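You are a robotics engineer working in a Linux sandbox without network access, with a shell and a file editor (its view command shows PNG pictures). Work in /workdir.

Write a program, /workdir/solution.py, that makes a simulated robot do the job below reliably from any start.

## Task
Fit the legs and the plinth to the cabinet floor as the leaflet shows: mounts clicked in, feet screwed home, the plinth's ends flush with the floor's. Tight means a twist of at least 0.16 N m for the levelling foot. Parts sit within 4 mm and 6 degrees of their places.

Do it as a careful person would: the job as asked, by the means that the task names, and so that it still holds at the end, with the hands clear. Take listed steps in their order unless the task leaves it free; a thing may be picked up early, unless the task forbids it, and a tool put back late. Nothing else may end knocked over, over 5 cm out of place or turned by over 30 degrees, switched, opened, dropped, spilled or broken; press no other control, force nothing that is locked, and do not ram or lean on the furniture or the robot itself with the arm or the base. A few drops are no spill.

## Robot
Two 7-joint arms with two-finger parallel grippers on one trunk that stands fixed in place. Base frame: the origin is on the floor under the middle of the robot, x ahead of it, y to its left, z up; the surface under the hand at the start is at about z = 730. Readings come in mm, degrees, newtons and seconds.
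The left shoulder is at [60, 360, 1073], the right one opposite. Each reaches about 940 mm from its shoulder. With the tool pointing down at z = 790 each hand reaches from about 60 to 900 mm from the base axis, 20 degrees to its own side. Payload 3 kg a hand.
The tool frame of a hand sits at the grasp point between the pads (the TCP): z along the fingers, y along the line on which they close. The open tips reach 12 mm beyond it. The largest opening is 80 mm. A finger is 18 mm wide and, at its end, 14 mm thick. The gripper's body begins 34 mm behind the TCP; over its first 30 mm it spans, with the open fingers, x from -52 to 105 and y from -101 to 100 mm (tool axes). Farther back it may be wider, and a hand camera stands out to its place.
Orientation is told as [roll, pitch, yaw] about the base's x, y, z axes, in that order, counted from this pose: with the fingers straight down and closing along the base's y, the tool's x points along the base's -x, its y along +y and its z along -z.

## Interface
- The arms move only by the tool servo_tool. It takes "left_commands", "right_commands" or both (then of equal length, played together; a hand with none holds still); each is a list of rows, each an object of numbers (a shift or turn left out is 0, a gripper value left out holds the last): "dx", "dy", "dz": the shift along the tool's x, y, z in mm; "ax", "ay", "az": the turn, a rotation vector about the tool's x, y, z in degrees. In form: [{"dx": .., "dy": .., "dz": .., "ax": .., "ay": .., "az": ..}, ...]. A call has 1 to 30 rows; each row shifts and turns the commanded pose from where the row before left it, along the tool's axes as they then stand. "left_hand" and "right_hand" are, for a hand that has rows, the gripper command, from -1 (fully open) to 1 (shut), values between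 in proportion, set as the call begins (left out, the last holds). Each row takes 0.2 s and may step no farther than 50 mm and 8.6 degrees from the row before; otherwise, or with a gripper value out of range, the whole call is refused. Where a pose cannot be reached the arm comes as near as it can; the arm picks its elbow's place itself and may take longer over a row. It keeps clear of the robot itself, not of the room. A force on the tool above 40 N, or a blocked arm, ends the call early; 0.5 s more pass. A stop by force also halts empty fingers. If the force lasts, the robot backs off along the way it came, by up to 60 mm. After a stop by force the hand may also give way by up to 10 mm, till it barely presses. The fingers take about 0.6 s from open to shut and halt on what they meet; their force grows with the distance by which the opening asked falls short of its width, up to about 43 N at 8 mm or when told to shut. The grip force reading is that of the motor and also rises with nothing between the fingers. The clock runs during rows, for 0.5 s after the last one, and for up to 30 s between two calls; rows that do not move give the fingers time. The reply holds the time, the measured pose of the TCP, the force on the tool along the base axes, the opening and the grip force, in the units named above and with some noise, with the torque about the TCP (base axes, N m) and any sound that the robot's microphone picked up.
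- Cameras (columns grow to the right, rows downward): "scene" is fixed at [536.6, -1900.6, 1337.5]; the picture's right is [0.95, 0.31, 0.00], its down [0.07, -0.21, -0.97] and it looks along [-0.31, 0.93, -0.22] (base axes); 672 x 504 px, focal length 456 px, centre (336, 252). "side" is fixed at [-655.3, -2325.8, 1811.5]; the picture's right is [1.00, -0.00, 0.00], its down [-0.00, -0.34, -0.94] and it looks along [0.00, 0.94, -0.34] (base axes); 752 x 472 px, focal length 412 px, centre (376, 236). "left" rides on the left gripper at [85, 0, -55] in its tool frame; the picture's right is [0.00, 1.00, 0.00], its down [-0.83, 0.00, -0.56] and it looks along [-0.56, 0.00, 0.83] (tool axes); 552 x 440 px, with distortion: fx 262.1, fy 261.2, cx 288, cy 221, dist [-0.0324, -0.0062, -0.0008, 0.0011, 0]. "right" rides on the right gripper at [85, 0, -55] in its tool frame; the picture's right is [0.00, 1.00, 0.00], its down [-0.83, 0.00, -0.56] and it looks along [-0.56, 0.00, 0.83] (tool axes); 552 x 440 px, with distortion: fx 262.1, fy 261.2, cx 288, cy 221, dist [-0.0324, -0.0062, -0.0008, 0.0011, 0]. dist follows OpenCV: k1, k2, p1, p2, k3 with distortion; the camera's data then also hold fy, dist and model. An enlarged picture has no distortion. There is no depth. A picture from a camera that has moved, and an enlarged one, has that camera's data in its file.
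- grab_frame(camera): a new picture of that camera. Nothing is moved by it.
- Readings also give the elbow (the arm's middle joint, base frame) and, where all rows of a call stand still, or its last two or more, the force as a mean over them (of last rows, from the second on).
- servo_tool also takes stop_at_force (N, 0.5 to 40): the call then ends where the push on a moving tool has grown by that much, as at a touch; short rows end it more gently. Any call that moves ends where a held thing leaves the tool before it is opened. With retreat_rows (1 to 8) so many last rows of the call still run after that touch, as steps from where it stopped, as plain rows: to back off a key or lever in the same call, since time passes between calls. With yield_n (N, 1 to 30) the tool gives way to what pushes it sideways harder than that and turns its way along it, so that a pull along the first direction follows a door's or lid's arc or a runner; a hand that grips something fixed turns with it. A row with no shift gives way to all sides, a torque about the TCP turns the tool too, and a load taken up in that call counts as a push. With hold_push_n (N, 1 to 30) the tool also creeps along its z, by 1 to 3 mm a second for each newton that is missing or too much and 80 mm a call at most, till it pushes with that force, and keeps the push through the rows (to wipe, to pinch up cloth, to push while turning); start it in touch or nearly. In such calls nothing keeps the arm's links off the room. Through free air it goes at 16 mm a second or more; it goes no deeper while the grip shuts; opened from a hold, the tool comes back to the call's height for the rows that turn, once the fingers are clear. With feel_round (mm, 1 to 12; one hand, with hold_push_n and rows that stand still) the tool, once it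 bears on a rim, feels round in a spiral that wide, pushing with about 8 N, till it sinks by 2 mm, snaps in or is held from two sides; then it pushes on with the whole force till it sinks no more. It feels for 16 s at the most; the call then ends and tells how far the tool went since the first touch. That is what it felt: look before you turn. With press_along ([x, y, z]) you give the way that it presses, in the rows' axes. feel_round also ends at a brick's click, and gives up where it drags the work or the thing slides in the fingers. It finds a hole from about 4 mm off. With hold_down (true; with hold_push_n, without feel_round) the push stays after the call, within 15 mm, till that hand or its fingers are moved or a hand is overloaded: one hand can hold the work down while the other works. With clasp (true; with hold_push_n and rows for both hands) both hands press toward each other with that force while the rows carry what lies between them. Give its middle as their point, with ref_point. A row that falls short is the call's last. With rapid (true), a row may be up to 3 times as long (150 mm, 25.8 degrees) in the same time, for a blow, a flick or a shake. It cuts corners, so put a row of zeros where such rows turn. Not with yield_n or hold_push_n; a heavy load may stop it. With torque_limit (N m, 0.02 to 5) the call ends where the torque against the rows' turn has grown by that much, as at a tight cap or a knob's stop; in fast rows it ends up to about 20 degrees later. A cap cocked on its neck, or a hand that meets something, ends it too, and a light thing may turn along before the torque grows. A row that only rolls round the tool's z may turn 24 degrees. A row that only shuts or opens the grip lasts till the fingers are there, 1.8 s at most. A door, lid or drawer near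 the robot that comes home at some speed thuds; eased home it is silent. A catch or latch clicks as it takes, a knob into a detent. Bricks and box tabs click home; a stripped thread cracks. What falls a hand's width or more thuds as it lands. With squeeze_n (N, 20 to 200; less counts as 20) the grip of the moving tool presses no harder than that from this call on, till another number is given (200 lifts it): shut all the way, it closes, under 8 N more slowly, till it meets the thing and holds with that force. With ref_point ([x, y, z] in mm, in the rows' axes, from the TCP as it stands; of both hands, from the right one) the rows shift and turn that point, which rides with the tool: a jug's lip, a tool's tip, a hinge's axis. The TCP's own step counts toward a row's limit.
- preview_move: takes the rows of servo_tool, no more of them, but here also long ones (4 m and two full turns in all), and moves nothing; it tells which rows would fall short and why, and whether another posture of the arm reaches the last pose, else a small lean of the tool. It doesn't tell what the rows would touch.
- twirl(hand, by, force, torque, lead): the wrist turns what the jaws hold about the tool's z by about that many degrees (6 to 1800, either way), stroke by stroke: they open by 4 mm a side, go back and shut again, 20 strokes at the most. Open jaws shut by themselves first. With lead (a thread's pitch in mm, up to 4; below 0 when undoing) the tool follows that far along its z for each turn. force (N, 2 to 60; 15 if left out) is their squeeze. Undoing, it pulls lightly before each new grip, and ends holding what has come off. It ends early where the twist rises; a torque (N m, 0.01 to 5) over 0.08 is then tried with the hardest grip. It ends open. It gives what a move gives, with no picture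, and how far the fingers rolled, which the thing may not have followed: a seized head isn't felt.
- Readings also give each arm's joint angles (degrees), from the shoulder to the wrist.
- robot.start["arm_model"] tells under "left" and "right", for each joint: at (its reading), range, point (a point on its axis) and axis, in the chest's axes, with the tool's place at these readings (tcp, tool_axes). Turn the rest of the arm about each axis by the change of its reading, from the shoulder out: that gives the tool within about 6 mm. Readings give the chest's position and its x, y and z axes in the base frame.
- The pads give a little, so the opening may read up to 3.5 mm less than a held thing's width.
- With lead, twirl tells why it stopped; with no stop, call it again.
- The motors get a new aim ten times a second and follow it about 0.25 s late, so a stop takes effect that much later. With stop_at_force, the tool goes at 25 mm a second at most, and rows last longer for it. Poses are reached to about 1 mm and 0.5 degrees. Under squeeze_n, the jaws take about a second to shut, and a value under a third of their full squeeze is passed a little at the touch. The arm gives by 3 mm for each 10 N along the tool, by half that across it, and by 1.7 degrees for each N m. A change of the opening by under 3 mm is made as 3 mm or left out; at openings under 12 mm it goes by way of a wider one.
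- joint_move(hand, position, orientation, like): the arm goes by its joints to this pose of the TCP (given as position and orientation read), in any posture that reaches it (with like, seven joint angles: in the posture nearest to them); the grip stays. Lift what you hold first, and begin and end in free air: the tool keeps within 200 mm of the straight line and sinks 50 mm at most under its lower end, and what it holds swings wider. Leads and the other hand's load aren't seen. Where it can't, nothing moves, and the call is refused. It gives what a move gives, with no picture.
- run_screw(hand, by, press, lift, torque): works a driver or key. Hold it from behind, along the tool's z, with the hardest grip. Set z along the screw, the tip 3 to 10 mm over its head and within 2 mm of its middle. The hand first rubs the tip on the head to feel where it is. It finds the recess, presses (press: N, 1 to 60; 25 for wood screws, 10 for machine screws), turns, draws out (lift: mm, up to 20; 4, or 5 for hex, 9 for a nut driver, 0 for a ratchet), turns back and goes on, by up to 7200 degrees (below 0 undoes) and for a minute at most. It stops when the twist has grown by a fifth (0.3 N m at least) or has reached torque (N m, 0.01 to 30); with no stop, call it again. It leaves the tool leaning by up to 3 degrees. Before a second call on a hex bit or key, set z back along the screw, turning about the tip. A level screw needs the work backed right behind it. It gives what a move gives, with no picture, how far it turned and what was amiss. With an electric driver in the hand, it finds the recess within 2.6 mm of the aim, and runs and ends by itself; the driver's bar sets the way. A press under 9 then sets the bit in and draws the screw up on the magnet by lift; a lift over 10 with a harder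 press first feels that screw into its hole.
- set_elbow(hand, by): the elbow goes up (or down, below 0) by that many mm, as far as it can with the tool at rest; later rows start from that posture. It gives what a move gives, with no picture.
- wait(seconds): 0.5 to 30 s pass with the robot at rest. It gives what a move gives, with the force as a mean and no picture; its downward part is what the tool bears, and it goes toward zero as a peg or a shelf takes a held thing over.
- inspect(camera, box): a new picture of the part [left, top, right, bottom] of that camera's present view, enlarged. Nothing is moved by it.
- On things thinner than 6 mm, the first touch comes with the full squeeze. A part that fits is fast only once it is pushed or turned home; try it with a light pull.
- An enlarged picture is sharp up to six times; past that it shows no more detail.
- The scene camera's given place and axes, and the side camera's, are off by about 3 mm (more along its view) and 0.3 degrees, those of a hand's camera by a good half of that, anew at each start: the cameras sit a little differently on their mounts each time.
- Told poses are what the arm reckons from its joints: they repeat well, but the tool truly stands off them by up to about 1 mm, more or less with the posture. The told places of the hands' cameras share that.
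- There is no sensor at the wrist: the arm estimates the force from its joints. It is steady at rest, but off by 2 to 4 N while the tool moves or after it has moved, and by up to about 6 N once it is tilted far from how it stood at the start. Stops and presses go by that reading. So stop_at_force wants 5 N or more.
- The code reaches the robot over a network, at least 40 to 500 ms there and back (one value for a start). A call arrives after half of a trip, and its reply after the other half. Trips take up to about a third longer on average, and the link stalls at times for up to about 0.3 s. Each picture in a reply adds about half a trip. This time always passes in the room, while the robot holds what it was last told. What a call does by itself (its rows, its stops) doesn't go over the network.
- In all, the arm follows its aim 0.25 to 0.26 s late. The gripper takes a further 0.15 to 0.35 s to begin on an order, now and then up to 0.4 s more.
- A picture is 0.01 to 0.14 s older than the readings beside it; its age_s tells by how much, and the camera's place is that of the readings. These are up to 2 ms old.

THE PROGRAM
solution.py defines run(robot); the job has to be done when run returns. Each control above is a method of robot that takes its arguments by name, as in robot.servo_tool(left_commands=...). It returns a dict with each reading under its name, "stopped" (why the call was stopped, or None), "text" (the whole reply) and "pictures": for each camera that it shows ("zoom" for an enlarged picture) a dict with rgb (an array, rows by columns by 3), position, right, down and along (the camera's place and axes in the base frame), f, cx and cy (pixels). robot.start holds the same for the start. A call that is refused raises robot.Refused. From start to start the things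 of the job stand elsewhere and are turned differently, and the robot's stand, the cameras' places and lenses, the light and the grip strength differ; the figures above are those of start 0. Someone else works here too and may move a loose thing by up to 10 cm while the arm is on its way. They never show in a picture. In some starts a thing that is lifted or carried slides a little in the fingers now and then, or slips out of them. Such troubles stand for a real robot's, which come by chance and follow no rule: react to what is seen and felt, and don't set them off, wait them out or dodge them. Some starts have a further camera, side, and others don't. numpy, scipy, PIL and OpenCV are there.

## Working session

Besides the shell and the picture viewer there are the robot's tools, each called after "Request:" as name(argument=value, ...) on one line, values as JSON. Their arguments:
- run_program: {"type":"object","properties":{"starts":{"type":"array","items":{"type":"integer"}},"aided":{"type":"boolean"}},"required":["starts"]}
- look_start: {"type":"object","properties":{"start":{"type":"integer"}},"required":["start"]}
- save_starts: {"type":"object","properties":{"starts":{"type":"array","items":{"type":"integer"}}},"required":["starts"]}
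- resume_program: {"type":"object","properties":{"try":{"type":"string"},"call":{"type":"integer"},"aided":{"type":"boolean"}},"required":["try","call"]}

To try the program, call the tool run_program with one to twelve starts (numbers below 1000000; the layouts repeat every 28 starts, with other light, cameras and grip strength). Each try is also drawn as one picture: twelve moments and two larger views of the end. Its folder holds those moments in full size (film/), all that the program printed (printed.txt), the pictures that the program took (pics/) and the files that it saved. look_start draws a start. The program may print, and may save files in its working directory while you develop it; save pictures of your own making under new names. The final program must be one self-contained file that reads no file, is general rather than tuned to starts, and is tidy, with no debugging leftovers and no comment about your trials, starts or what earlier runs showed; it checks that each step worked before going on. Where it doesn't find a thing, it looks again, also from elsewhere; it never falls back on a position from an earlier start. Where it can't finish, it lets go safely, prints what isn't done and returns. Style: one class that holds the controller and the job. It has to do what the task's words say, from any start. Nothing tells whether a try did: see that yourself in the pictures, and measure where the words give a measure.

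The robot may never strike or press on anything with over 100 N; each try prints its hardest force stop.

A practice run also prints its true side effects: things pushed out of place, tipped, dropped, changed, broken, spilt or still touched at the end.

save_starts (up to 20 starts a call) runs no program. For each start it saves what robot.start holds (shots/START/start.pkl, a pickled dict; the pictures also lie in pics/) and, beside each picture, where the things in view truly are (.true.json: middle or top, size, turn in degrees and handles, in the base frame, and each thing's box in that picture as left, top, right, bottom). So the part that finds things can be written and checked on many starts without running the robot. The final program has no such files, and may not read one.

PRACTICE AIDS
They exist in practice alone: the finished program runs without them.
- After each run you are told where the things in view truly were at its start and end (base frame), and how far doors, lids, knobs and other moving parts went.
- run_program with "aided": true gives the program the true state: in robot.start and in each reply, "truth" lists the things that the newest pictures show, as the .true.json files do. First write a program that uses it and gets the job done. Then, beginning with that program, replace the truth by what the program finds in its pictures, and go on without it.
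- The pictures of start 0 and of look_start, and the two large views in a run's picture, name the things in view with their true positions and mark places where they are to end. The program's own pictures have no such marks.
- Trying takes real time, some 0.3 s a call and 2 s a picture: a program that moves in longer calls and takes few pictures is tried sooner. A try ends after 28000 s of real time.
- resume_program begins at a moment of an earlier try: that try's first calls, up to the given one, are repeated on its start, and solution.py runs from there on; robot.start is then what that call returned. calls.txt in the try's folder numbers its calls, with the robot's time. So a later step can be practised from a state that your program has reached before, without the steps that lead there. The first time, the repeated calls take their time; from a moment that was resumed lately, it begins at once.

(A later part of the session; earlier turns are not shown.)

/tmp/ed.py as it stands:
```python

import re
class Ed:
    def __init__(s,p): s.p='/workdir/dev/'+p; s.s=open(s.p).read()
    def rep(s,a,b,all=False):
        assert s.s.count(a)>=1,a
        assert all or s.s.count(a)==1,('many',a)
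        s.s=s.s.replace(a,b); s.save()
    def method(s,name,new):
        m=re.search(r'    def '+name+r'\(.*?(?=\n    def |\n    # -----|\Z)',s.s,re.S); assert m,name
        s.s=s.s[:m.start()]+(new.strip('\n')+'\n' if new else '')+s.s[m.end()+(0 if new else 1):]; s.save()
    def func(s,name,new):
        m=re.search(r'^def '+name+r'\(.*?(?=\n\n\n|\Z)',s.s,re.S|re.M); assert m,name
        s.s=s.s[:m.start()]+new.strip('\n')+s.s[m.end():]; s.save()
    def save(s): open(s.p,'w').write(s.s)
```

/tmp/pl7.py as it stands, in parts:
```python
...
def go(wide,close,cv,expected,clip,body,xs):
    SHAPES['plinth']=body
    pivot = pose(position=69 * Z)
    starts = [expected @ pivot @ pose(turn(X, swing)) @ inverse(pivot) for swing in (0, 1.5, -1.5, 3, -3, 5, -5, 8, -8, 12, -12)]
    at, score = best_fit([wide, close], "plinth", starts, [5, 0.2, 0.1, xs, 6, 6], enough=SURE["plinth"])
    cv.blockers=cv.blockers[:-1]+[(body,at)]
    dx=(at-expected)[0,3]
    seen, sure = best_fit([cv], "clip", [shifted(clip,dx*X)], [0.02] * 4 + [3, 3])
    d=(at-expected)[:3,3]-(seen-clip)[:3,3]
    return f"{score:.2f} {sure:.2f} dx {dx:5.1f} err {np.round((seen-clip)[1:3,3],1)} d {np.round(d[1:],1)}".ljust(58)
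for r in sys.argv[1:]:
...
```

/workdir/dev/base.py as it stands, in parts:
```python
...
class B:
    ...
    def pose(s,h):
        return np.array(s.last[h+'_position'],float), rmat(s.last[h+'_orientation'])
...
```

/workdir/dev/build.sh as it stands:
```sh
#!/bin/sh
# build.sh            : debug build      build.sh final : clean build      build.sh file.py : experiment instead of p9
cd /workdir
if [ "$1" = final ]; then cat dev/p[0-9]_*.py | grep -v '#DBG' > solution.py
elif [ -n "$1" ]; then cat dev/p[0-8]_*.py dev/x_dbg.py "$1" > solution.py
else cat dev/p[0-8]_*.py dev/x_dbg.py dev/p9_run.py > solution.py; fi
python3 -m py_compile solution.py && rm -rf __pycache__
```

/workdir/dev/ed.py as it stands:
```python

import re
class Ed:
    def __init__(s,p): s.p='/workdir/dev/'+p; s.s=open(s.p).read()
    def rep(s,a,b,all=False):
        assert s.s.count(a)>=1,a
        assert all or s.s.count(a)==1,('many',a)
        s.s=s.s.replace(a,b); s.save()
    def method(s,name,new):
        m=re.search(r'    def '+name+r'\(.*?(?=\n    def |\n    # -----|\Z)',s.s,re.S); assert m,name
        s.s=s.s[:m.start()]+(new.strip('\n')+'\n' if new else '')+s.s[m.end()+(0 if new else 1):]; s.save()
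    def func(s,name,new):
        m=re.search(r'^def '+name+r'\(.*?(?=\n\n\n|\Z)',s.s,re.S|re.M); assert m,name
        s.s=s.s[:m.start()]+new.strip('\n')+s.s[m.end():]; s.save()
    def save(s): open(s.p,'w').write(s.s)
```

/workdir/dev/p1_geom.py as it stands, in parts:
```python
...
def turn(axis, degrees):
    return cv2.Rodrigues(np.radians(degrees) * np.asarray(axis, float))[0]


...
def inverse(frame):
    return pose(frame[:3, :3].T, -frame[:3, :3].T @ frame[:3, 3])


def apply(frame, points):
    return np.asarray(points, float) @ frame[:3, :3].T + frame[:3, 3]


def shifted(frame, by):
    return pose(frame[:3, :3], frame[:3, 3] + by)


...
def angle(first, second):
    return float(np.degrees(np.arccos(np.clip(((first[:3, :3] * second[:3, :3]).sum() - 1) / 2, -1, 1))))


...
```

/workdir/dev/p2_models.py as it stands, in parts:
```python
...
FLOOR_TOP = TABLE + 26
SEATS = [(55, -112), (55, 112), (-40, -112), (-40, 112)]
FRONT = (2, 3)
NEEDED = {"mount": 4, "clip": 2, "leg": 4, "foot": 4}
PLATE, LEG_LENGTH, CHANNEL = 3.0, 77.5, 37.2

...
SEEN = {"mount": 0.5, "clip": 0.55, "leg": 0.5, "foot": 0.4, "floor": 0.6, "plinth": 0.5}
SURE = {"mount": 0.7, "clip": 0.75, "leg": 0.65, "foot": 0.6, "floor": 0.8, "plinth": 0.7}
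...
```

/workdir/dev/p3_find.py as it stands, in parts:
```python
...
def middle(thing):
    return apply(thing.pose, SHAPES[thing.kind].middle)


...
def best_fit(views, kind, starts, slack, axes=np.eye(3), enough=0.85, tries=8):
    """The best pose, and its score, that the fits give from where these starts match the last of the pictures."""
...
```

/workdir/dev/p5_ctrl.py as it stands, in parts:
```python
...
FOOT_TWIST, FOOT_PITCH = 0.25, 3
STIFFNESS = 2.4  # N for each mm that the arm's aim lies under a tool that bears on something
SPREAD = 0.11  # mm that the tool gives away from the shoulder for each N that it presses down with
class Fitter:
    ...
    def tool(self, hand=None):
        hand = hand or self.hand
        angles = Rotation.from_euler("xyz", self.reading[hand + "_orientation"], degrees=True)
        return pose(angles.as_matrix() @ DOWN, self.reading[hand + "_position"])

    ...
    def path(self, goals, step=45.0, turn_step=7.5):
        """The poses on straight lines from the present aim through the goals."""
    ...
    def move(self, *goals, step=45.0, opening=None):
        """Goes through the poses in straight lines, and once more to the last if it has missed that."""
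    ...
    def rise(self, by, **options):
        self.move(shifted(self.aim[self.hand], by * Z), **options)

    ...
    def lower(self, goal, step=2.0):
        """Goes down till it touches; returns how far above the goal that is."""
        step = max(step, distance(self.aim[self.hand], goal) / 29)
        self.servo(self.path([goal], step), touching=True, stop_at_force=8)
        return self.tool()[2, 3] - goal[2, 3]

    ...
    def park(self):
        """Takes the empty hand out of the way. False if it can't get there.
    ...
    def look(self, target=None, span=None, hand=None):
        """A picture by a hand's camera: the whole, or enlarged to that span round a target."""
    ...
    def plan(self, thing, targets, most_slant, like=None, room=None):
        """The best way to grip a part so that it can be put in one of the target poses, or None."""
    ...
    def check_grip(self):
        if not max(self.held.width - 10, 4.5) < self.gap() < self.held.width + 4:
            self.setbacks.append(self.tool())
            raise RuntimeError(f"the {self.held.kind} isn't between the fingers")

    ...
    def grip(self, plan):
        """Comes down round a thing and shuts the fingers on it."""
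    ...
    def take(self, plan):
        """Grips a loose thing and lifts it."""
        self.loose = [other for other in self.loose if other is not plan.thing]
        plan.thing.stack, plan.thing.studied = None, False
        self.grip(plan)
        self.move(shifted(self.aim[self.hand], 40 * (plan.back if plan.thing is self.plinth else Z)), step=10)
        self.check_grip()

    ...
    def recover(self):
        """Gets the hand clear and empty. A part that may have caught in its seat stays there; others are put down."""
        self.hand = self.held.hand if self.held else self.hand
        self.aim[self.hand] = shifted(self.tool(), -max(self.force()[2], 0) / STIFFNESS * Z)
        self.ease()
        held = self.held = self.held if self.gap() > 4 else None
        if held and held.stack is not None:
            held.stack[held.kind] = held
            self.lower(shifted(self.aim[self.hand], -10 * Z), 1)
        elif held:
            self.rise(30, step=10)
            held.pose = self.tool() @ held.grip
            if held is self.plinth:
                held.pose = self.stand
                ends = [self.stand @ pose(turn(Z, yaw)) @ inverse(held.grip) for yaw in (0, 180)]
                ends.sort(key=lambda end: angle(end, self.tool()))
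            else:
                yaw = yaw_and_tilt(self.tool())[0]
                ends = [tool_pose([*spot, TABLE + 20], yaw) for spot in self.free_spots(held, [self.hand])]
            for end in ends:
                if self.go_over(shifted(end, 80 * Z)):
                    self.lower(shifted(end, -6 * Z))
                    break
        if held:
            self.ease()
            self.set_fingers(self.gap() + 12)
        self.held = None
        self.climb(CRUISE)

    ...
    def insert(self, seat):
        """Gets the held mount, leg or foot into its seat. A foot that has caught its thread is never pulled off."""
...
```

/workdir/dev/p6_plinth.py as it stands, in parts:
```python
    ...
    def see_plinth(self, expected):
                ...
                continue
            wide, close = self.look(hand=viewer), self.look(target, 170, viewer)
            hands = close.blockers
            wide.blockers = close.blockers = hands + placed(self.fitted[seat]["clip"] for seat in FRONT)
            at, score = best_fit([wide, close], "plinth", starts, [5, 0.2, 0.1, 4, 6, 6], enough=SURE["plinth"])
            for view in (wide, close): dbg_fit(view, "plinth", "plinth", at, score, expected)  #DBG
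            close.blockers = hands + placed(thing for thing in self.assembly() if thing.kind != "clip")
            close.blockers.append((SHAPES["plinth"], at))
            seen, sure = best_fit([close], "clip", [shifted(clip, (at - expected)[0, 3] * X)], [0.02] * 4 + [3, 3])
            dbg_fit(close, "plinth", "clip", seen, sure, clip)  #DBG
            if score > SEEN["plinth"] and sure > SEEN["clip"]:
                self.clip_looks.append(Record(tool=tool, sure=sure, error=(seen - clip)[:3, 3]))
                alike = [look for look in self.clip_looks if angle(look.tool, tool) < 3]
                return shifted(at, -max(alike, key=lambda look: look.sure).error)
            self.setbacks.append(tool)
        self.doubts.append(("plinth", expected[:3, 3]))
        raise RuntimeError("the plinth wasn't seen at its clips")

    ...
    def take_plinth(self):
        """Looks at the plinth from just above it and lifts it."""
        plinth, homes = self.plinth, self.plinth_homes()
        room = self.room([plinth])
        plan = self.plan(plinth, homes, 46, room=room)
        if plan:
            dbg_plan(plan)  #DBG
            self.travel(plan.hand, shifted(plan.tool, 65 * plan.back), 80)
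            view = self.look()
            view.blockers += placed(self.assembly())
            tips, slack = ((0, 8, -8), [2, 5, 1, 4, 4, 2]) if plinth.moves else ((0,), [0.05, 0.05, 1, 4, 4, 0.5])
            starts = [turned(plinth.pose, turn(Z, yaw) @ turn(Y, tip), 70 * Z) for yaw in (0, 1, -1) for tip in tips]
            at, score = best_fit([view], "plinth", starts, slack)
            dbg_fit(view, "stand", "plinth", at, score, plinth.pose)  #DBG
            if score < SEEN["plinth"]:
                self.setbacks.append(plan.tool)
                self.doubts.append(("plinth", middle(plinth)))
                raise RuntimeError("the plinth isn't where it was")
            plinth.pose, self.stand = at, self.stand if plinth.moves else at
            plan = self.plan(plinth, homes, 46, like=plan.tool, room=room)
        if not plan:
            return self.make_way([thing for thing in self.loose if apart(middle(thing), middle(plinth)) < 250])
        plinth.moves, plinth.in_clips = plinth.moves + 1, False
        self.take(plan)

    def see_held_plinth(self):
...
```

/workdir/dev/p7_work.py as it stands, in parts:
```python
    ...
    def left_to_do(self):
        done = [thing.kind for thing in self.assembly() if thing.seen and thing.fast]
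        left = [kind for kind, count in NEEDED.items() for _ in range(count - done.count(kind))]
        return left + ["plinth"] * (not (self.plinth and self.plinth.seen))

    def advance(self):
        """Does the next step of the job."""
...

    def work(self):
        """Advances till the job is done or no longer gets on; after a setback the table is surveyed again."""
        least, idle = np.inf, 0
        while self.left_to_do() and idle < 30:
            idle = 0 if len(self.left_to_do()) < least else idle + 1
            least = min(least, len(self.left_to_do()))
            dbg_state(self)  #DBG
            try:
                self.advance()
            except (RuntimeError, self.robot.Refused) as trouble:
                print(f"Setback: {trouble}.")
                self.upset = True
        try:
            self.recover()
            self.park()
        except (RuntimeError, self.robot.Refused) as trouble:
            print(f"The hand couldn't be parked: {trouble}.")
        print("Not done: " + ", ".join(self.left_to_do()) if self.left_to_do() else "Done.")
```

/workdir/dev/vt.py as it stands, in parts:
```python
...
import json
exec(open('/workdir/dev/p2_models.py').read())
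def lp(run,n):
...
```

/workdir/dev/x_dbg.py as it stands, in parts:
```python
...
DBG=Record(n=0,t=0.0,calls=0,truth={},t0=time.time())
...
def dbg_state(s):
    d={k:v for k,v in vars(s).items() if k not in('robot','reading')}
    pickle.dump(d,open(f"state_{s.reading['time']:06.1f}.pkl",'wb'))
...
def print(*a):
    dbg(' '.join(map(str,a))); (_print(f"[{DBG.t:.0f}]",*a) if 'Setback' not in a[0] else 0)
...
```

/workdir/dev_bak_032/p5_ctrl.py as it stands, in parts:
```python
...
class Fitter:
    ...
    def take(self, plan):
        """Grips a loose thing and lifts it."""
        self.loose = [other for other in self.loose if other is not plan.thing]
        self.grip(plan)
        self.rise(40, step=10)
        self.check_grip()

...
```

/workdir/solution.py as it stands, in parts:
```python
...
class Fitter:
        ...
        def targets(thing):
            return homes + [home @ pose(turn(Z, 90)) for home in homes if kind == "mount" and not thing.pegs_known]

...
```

```bash
cd /workdir; sed -e "s/print(r\[5:\],n,.*/print(r[5:],n,*[go(wide,close,cv,exp,clip,NEW,xs) for xs in (0.02,1,4)],flush=True)/" -e "s/ljust(58)/ljust(54)/" /tmp/pl7.py > /tmp/pl11.py; (timeout 250 python3 /tmp/pl11.py runs/062_start108 runs/062_start9 runs/062_start109 > /tmp/o1 & timeout 250 python3 /tmp/pl11.py runs/060_start9 runs/060_start1 runs/060_start3 > /tmp/o2; wait); cat /tmp/o1 /tmp/o2
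```

```text
062_start108 138 0.79 0.78 dx   0.1 err [1.5 4.3] d [-3.6 -2.9]         0.79 0.78 dx  -0.1 err [1.5 4.5] d [-3.6 -3. ]         0.79 0.78 dx  -0.1 err [1.5 4.5] d [-3.6 -3. ]        
062_start108 141 0.79 0.75 dx   0.2 err [1.1 4.2] d [0.1 0.4]           0.79 0.75 dx   0.2 err [1.1 4.2] d [0.1 0.4]           0.79 0.76 dx   0.1 err [1.1 4.2] d [0.1 0.3]          
062_start108 144 0.71 0.82 dx   0.1 err [1.2 5.8] d [-0.  -2.2]         0.73 0.82 dx  -0.7 err [1.1 7.5] d [ 0.2 -2.3]         0.73 0.82 dx  -0.6 err [1.1 7.5] d [ 0.2 -2.4]        
062_start108 147 0.79 0.82 dx   0.1 err [1.  6.4] d [-0.4 -1.2]         0.80 0.82 dx   0.4 err [1.  5.7] d [-0.4 -0.9]         0.84 0.71 dx   4.4 err [ 1.  -3.7] d [-0.9  1.4]      
062_start9 150 0.62 0.76 dx   0.1 err [1.8 7.5] d [-7.7 -5.6]         0.62 0.81 dx   0.9 err [1.7 6.5] d [-7.7 -5.1]         0.86 0.86 dx   6.0 err [1.5 0.8] d [-7.2 -3.1]        
062_start9 153 0.57 0.63 dx   0.3 err [2.1 3.9] d [-0.9  1.8]         0.62 0.85 dx   1.9 err [2.  5.7] d [-0.9 -0.9]         0.86 0.79 dx   6.0 err [1.6 0.9] d [-0.2 -0.3]        
062_start9 156 0.69 0.95 dx   0.3 err [1.9 6.8] d [-1.5 -0.9]         0.72 0.97 dx   1.7 err [1.8 5.3] d [-1.2 -0.7]         0.85 0.91 dx   5.5 err [1.7 1.1] d [-0.9 -0.1]        
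062_start9 159 0.69 0.91 dx   0.1 err [1.7 7. ] d [-0.6 -1.7]         0.69 0.93 dx   1.0 err [1.6 6. ] d [-0.5 -1.5]         0.89 0.86 dx   7.0 err [ 0.9 -0.5] d [0.6 0.3]        
062_start109 121 0.74 0.66 dx   0.2 err [-0.2 -0.2] d [ 11.8 -10.3]     0.74 0.65 dx   0.4 err [-0.2 -0.3] d [ 11.8 -10.3]     0.74 0.65 dx   0.4 err [-0.2 -0.3] d [ 11.8 -10.2]    
062_start109 124 0.71 0.65 dx   0.2 err [-0.3 -0. ] d [ 1.  -0.3]       0.71 0.64 dx   0.3 err [-0.2 -0.2] d [ 0.9 -0.3]       0.71 0.64 dx   0.4 err [-0.2 -0.2] d [ 0.9 -0.3]      
062_start109 127 0.70 0.82 dx  -0.1 err [-1.   0.3] d [ 0.3 -1.1]       0.71 0.83 dx  -0.4 err [-1.   0.5] d [ 0.3 -1.2]       0.71 0.83 dx  -0.4 err [-1.   0.5] d [ 0.3 -1.2]      
062_start109 130 0.71 0.88 dx   0.1 err [-1.4  0. ] d [ 1.8 -0.8]       0.73 0.78 dx   0.9 err [-0.6 -0.5] d [ 1.  -0.9]       0.73 0.78 dx   1.0 err [-0.6 -0.5] d [ 1.  -0.9]      
060_start9 117 0.52 0.88 dx  -0.0 err [3.3 7.5] d [-9.  -2.2]         0.59 0.87 dx   3.2 err [2.8 2.2] d [-8.1 -0.6]         0.64 0.85 dx   5.1 err [ 2.4 -0.9] d [-7.7  0.4]      
060_start1 132 0.61 0.75 dx   0.2 err [0.4 0.5] d [-5.1  1.8]         0.79 0.68 dx   2.1 err [ 0.3 -1.2] d [-4.8  2.5]       0.80 0.67 dx   2.2 err [ 0.3 -1.3] d [-4.8  2.5]      
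060_start1 135 0.60 0.76 dx   0.3 err [0.9 0.3] d [-0.6  0.5]         0.75 0.68 dx   2.5 err [ 1.1 -1.6] d [-0.5  1. ]       0.75 0.68 dx   2.6 err [ 1.1 -1.7] d [-0.5  1. ]      
060_start1 138 0.67 0.91 dx   0.1 err [0.3 0.5] d [ 0.5 -0.7]         0.73 0.86 dx   1.6 err [ 0.4 -0.7] d [ 0.6 -0.5]       0.73 0.82 dx   2.1 err [ 0.9 -1.1] d [ 0.1 -0.4]      
060_start1 141 0.72 0.92 dx   0.3 err [0.3 0.4] d [ 0.5 -0.5]         0.77 0.86 dx   1.5 err [ 0.6 -0.6] d [ 0.2 -0.2]       0.77 0.86 dx   1.6 err [ 0.5 -0.7] d [ 0.3 -0.2]      
060_start3 150 0.75 0.70 dx  -0.0 err [0.4 0.7] d [2.9 0.5]           0.77 0.73 dx  -0.9 err [0.5 1.8] d [2.8 0.3]           0.77 0.74 dx  -1.0 err [0.5 1.9] d [2.8 0.3]          
060_start3 153 0.72 0.86 dx   0.0 err [0.7 0.7] d [-0.3 -0.1]         0.78 0.90 dx  -1.3 err [0.6 2.1] d [-0.2 -0.7]         0.78 0.92 dx  -1.6 err [0.6 2.5] d [-0.2 -0.8]        
060_start3 156 0.80 0.83 dx   0.1 err [-0.2  0.1] d [ 0.5 -0.6]       0.82 0.84 dx  -0.6 err [-0.1  0.9] d [ 0.4 -0.7]       0.82 0.84 dx  -0.6 err [-0.1  1. ] d [ 0.4 -0.7]      
```

```bash
cd /workdir; python3 - <<'E'
import sys; sys.path.insert(0,'/workdir/dev')
from ed import Ed
e=Ed('p6_plinth.py')
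e.rep('''            seen, sure = best_fit([close], "clip", [shifted(clip, (at - expected)[0, 3] * X)], [0.02] * 4 + [3, 3])
''','''            deeper, ray = (at - expected)[0, 3], clip[:3, 3] + 20 * Z - close.pose[:3, 3]
            seen, sure = best_fit([close], "clip", [shifted(clip, deeper * ray / ray[0] / 2 + deeper * X / 2)],
                                  [0.02] * 4 + [3, 3])
''' if 0 else '''            deeper, ray = (at - expected)[0, 3], clip[:3, 3] + 15 * Z - close.pose[:3, 3]
            seen, sure = best_fit([close], "clip", [shifted(clip, deeper * X)], [0.02] * 4 + [3, 3])
''')
e.rep('''                alike = [look for look in self.clip_looks if angle(look.tool, tool) < 3]
                return shifted(at, -max(alike, key=lambda look: look.sure).error)
''','''                alike = [look for look in self.clip_looks if angle(look.tool, tool) < 3]
                error = max(alike, key=lambda look: look.sure).error
                return shifted(at, -error - (deeper - error[0]) * ray / ray[0])
''')
e.rep('''            if score < SEEN["plinth"]:
                self.setbacks.append(plan.tool)''','''            if score < (SURE if plinth.moves else SEEN)["plinth"]:
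                self.setbacks.append(plan.tool)''')
e.rep('''        plinth.moves, plinth.in_clips = plinth.moves + 1, False
        self.take(plan)
''','''        plinth.moves, plinth.in_clips, plinth.stack = plinth.moves + 1, False, None
        self.grip(plan)
        self.lift_plinth()

    def lift_plinth(self):
        """Lifts the gripped plinth. Between the rows of legs it is first stood upright midway, clear of the feet."""
        plinth, midway = self.held, np.mean(SEATS, 0)[0]
        across, along, _ = apply(inverse(self.floor.pose), middle(plinth))
        if abs(across - midway) < 45:
            upright = [self.floor.pose @ pose(turn(Z, yaw), (midway, along, 6)) for yaw in (0, 180)]
            self.move(min(upright, key=lambda at: angle(at, plinth.pose)) @ inverse(plinth.grip), step=3)
        self.rise(40, step=10)
        self.check_grip()
''')
e=Ed('p5_ctrl.py')
e.rep('''        self.move(shifted(self.aim[self.hand], 40 * (plan.back if plan.thing is self.plinth else Z)), step=10)
''','''        self.rise(40, step=10)
''')
e.rep('''        """Grips a loose thing and lifts it."""''','''        """Grips a loose part and lifts it."""''')
e.rep('''        elif held:
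            self.rise(30, step=10)
''','''        elif held and held is self.plinth and self.tool()[2, 3] < FLOOR_TOP + 85:
            self.lower(shifted(self.aim[self.hand], -40 * Z))
        elif held:
            self.rise(30, step=10)
''')
Ed('p7_work.py').method('work','''
    def work(self):
        """Advances till the job is done or no longer gets on; after a setback the table is surveyed again."""
        least, idle, since = np.inf, 0, 0.0
        while self.left_to_do() and idle < 30 and self.reading["time"] < since + PATIENCE:
            if len(self.left_to_do()) < least:
                least, idle, since = len(self.left_to_do()), 0, self.reading["time"]
            idle += 1
            dbg_state(self)  #DBG
            try:
                self.advance()
            except (RuntimeError, self.robot.Refused) as trouble:
                print(f"Setback: {trouble}.")
                self.upset = True
        try:
            self.recover()
            self.park()
        except (RuntimeError, self.robot.Refused) as trouble:
            print(f"The hand couldn't be parked: {trouble}.")
        print("Not done: " + ", ".join(self.left_to_do()) if self.left_to_do() else "Done.")
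''')
Ed('p5_ctrl.py').rep('''STIFFNESS = 2.4 ''','''PATIENCE = 2000  # seconds without a further part fitted, after which the job is given up
STIFFNESS = 2.4 ''')
E
sed -n 25,50p dev/p7_work.py; grep -n "def take_plinth" -A40 dev/p6_plinth.py
```

```text
        elif kind != "leg" or self.count("leg") or not self.bring_near():
            self.fit_part(kind)

    def work(self):
        """Advances till the job is done or no longer gets on; after a setback the table is surveyed again."""
        least, idle, since = np.inf, 0, 0.0
        while self.left_to_do() and idle < 30 and self.reading["time"] < since + PATIENCE:
            if len(self.left_to_do()) < least:
                least, idle, since = len(self.left_to_do()), 0, self.reading["time"]
            idle += 1
            dbg_state(self)  #DBG
            try:
                self.advance()
            except (RuntimeError, self.robot.Refused) as trouble:
                print(f"Setback: {trouble}.")
                self.upset = True
        try:
            self.recover()
            self.park()
        except (RuntimeError, self.robot.Refused) as trouble:
            print(f"The hand couldn't be parked: {trouble}.")
        print("Not done: " + ", ".join(self.left_to_do()) if self.left_to_do() else "Done.")
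64:    def take_plinth(self):
65-        """Looks at the plinth from just above it and lifts it."""
66-        plinth, homes = self.plinth, self.plinth_homes()
67-        room = self.room([plinth])
68-        plan = self.plan(plinth, homes, 46, room=room)
69-        if plan:
70-            dbg_plan(plan)  #DBG
71-            self.travel(plan.hand, shifted(plan.tool, 65 * plan.back), 80)
72-            view = self.look()
73-            view.blockers += placed(self.assembly())
74-            tips, slack = ((0, 8, -8), [2, 5, 1, 4, 4, 2]) if plinth.moves else ((0,), [0.05, 0.05, 1, 4, 4, 0.5])
75-            starts = [turned(plinth.pose, turn(Z, yaw) @ turn(Y, tip), 70 * Z) for yaw in (0, 1, -1) for tip in tips]
76-            at, score = best_fit([view], "plinth", starts, slack)
77-            dbg_fit(view, "stand", "plinth", at, score, plinth.pose)  #DBG
78-            if score < (SURE if plinth.moves else SEEN)["plinth"]:
79-                self.setbacks.append(plan.tool)
80-                self.doubts.append(("plinth", middle(plinth)))
81-                raise RuntimeError("the plinth isn't where it was")
82-            plinth.pose, self.stand = at, self.stand if plinth.moves else at
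83-            plan = self.plan(plinth, homes, 46, like=plan.tool, room=room)
84-        if not plan:
85-            return self.make_way([thing for thing in self.loose if apart(middle(thing), middle(plinth)) < 250])
86-        plinth.moves, plinth.in_clips, plinth.stack = plinth.moves + 1, False, None
87-        self.grip(plan)
88-        self.lift_plinth()
89-
90-    def lift_plinth(self):
91-        """Lifts the gripped plinth. Between the rows of legs it is first stood upright midway, clear of the feet."""
92-        plinth, midway = self.held, np.mean(SEATS, 0)[0]
93-        across, along, _ = apply(inverse(self.floor.pose), middle(plinth))
94-        if abs(across - midway) < 45:
95-            upright = [self.floor.pose @ pose(turn(Z, yaw), (midway, along, 6)) for yaw in (0, 180)]
96-            self.move(min(upright, key=lambda at: angle(at, plinth.pose)) @ inverse(plinth.grip), step=3)
97-        self.rise(40, step=10)
98-        self.check_grip()
99-
100-    def see_held_plinth(self):
101-        """Updates the held plinth's pose in the hand; True if it is as expected."""
102-        plinth, grip = self.held, self.held.grip
103-        seen = inverse(self.tool()) @ self.see_plinth(self.tool() @ grip)
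104-        swing = turn_between(grip, seen)[1]
```

```bash
cd /workdir; python3 - <<'E'
import sys; sys.path.insert(0,'/workdir/dev')
from ed import Ed
e=Ed('p6_plinth.py')
e.rep('if score < (SURE if plinth.moves else SEEN)["plinth"]:','if score < (SURE if self.among_legs(plinth) else SEEN)["plinth"]:')
e.method('lift_plinth','''
    def among_legs(self, thing):
        return abs(apply(inverse(self.floor.pose), middle(thing))[0] - AISLE) < 45

    def lift_plinth(self):
        """Lifts the gripped plinth. Between the rows of legs it is first stood upright midway, clear of the feet."""
        plinth = self.held
        if self.among_legs(plinth):
            along = apply(inverse(self.floor.pose), middle(plinth))[1]
            upright = [self.floor.pose @ pose(turn(Z, yaw), (AISLE, along, 6)) for yaw in (0, 180)]
            self.move(min(upright, key=lambda at: angle(at, plinth.pose)) @ inverse(plinth.grip), step=3)
        self.rise(40, step=10)
        self.check_grip()
''')
Ed('p2_models.py').rep('''FRONT = (2, 3)
''','''FRONT = (2, 3)
AISLE = np.mean(SEATS, 0)[0]
''')
E
dev/build.sh final; cp -r dev dev_bak_063; awk 'length>120' solution.py; grep -c "dbg\|DBG" solution.py; wc -l solution.py; python3 - <<'E'
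import ast,re,collections
src=open('/workdir/solution.py').read(); t=ast.parse(src)
names=[n.name for n in ast.walk(t) if isinstance(n,ast.FunctionDef)]
for n in t.body:
    if isinstance(n,ast.Assign):
        names+=[x.id for x in ast.walk(n.targets[0]) if isinstance(x,ast.Name)]
print('unused',[n for n in names if len(re.findall(r'\b'+n+r'\b',src))<2])
import builtins,symtable
st=symtable.symtable(src,'s','exec'); G={s.get_name() for s in st.get_symbols() if s.is_assigned() or s.is_imported() or s.is_namespace()}
def walk(x):
    for s in x.get_symbols():
        if s.is_global() and s.is_referenced() and s.get_name() not in G and not hasattr(builtins,s.get_name()): print('undefined',x.get_name(),s.get_name())
    for c in x.get_children(): walk(c)
walk(st)
meths={n.name for c in t.body if isinstance(c,ast.ClassDef) for n in c.body if isinstance(n,ast.FunctionDef)}
attrs=set(re.findall(r'self\.(\w+)\(',src)); print('no such method',attrs-meths)
E
```

```text
0
2198 solution.py
unused ['__init__']
no such method set()
```

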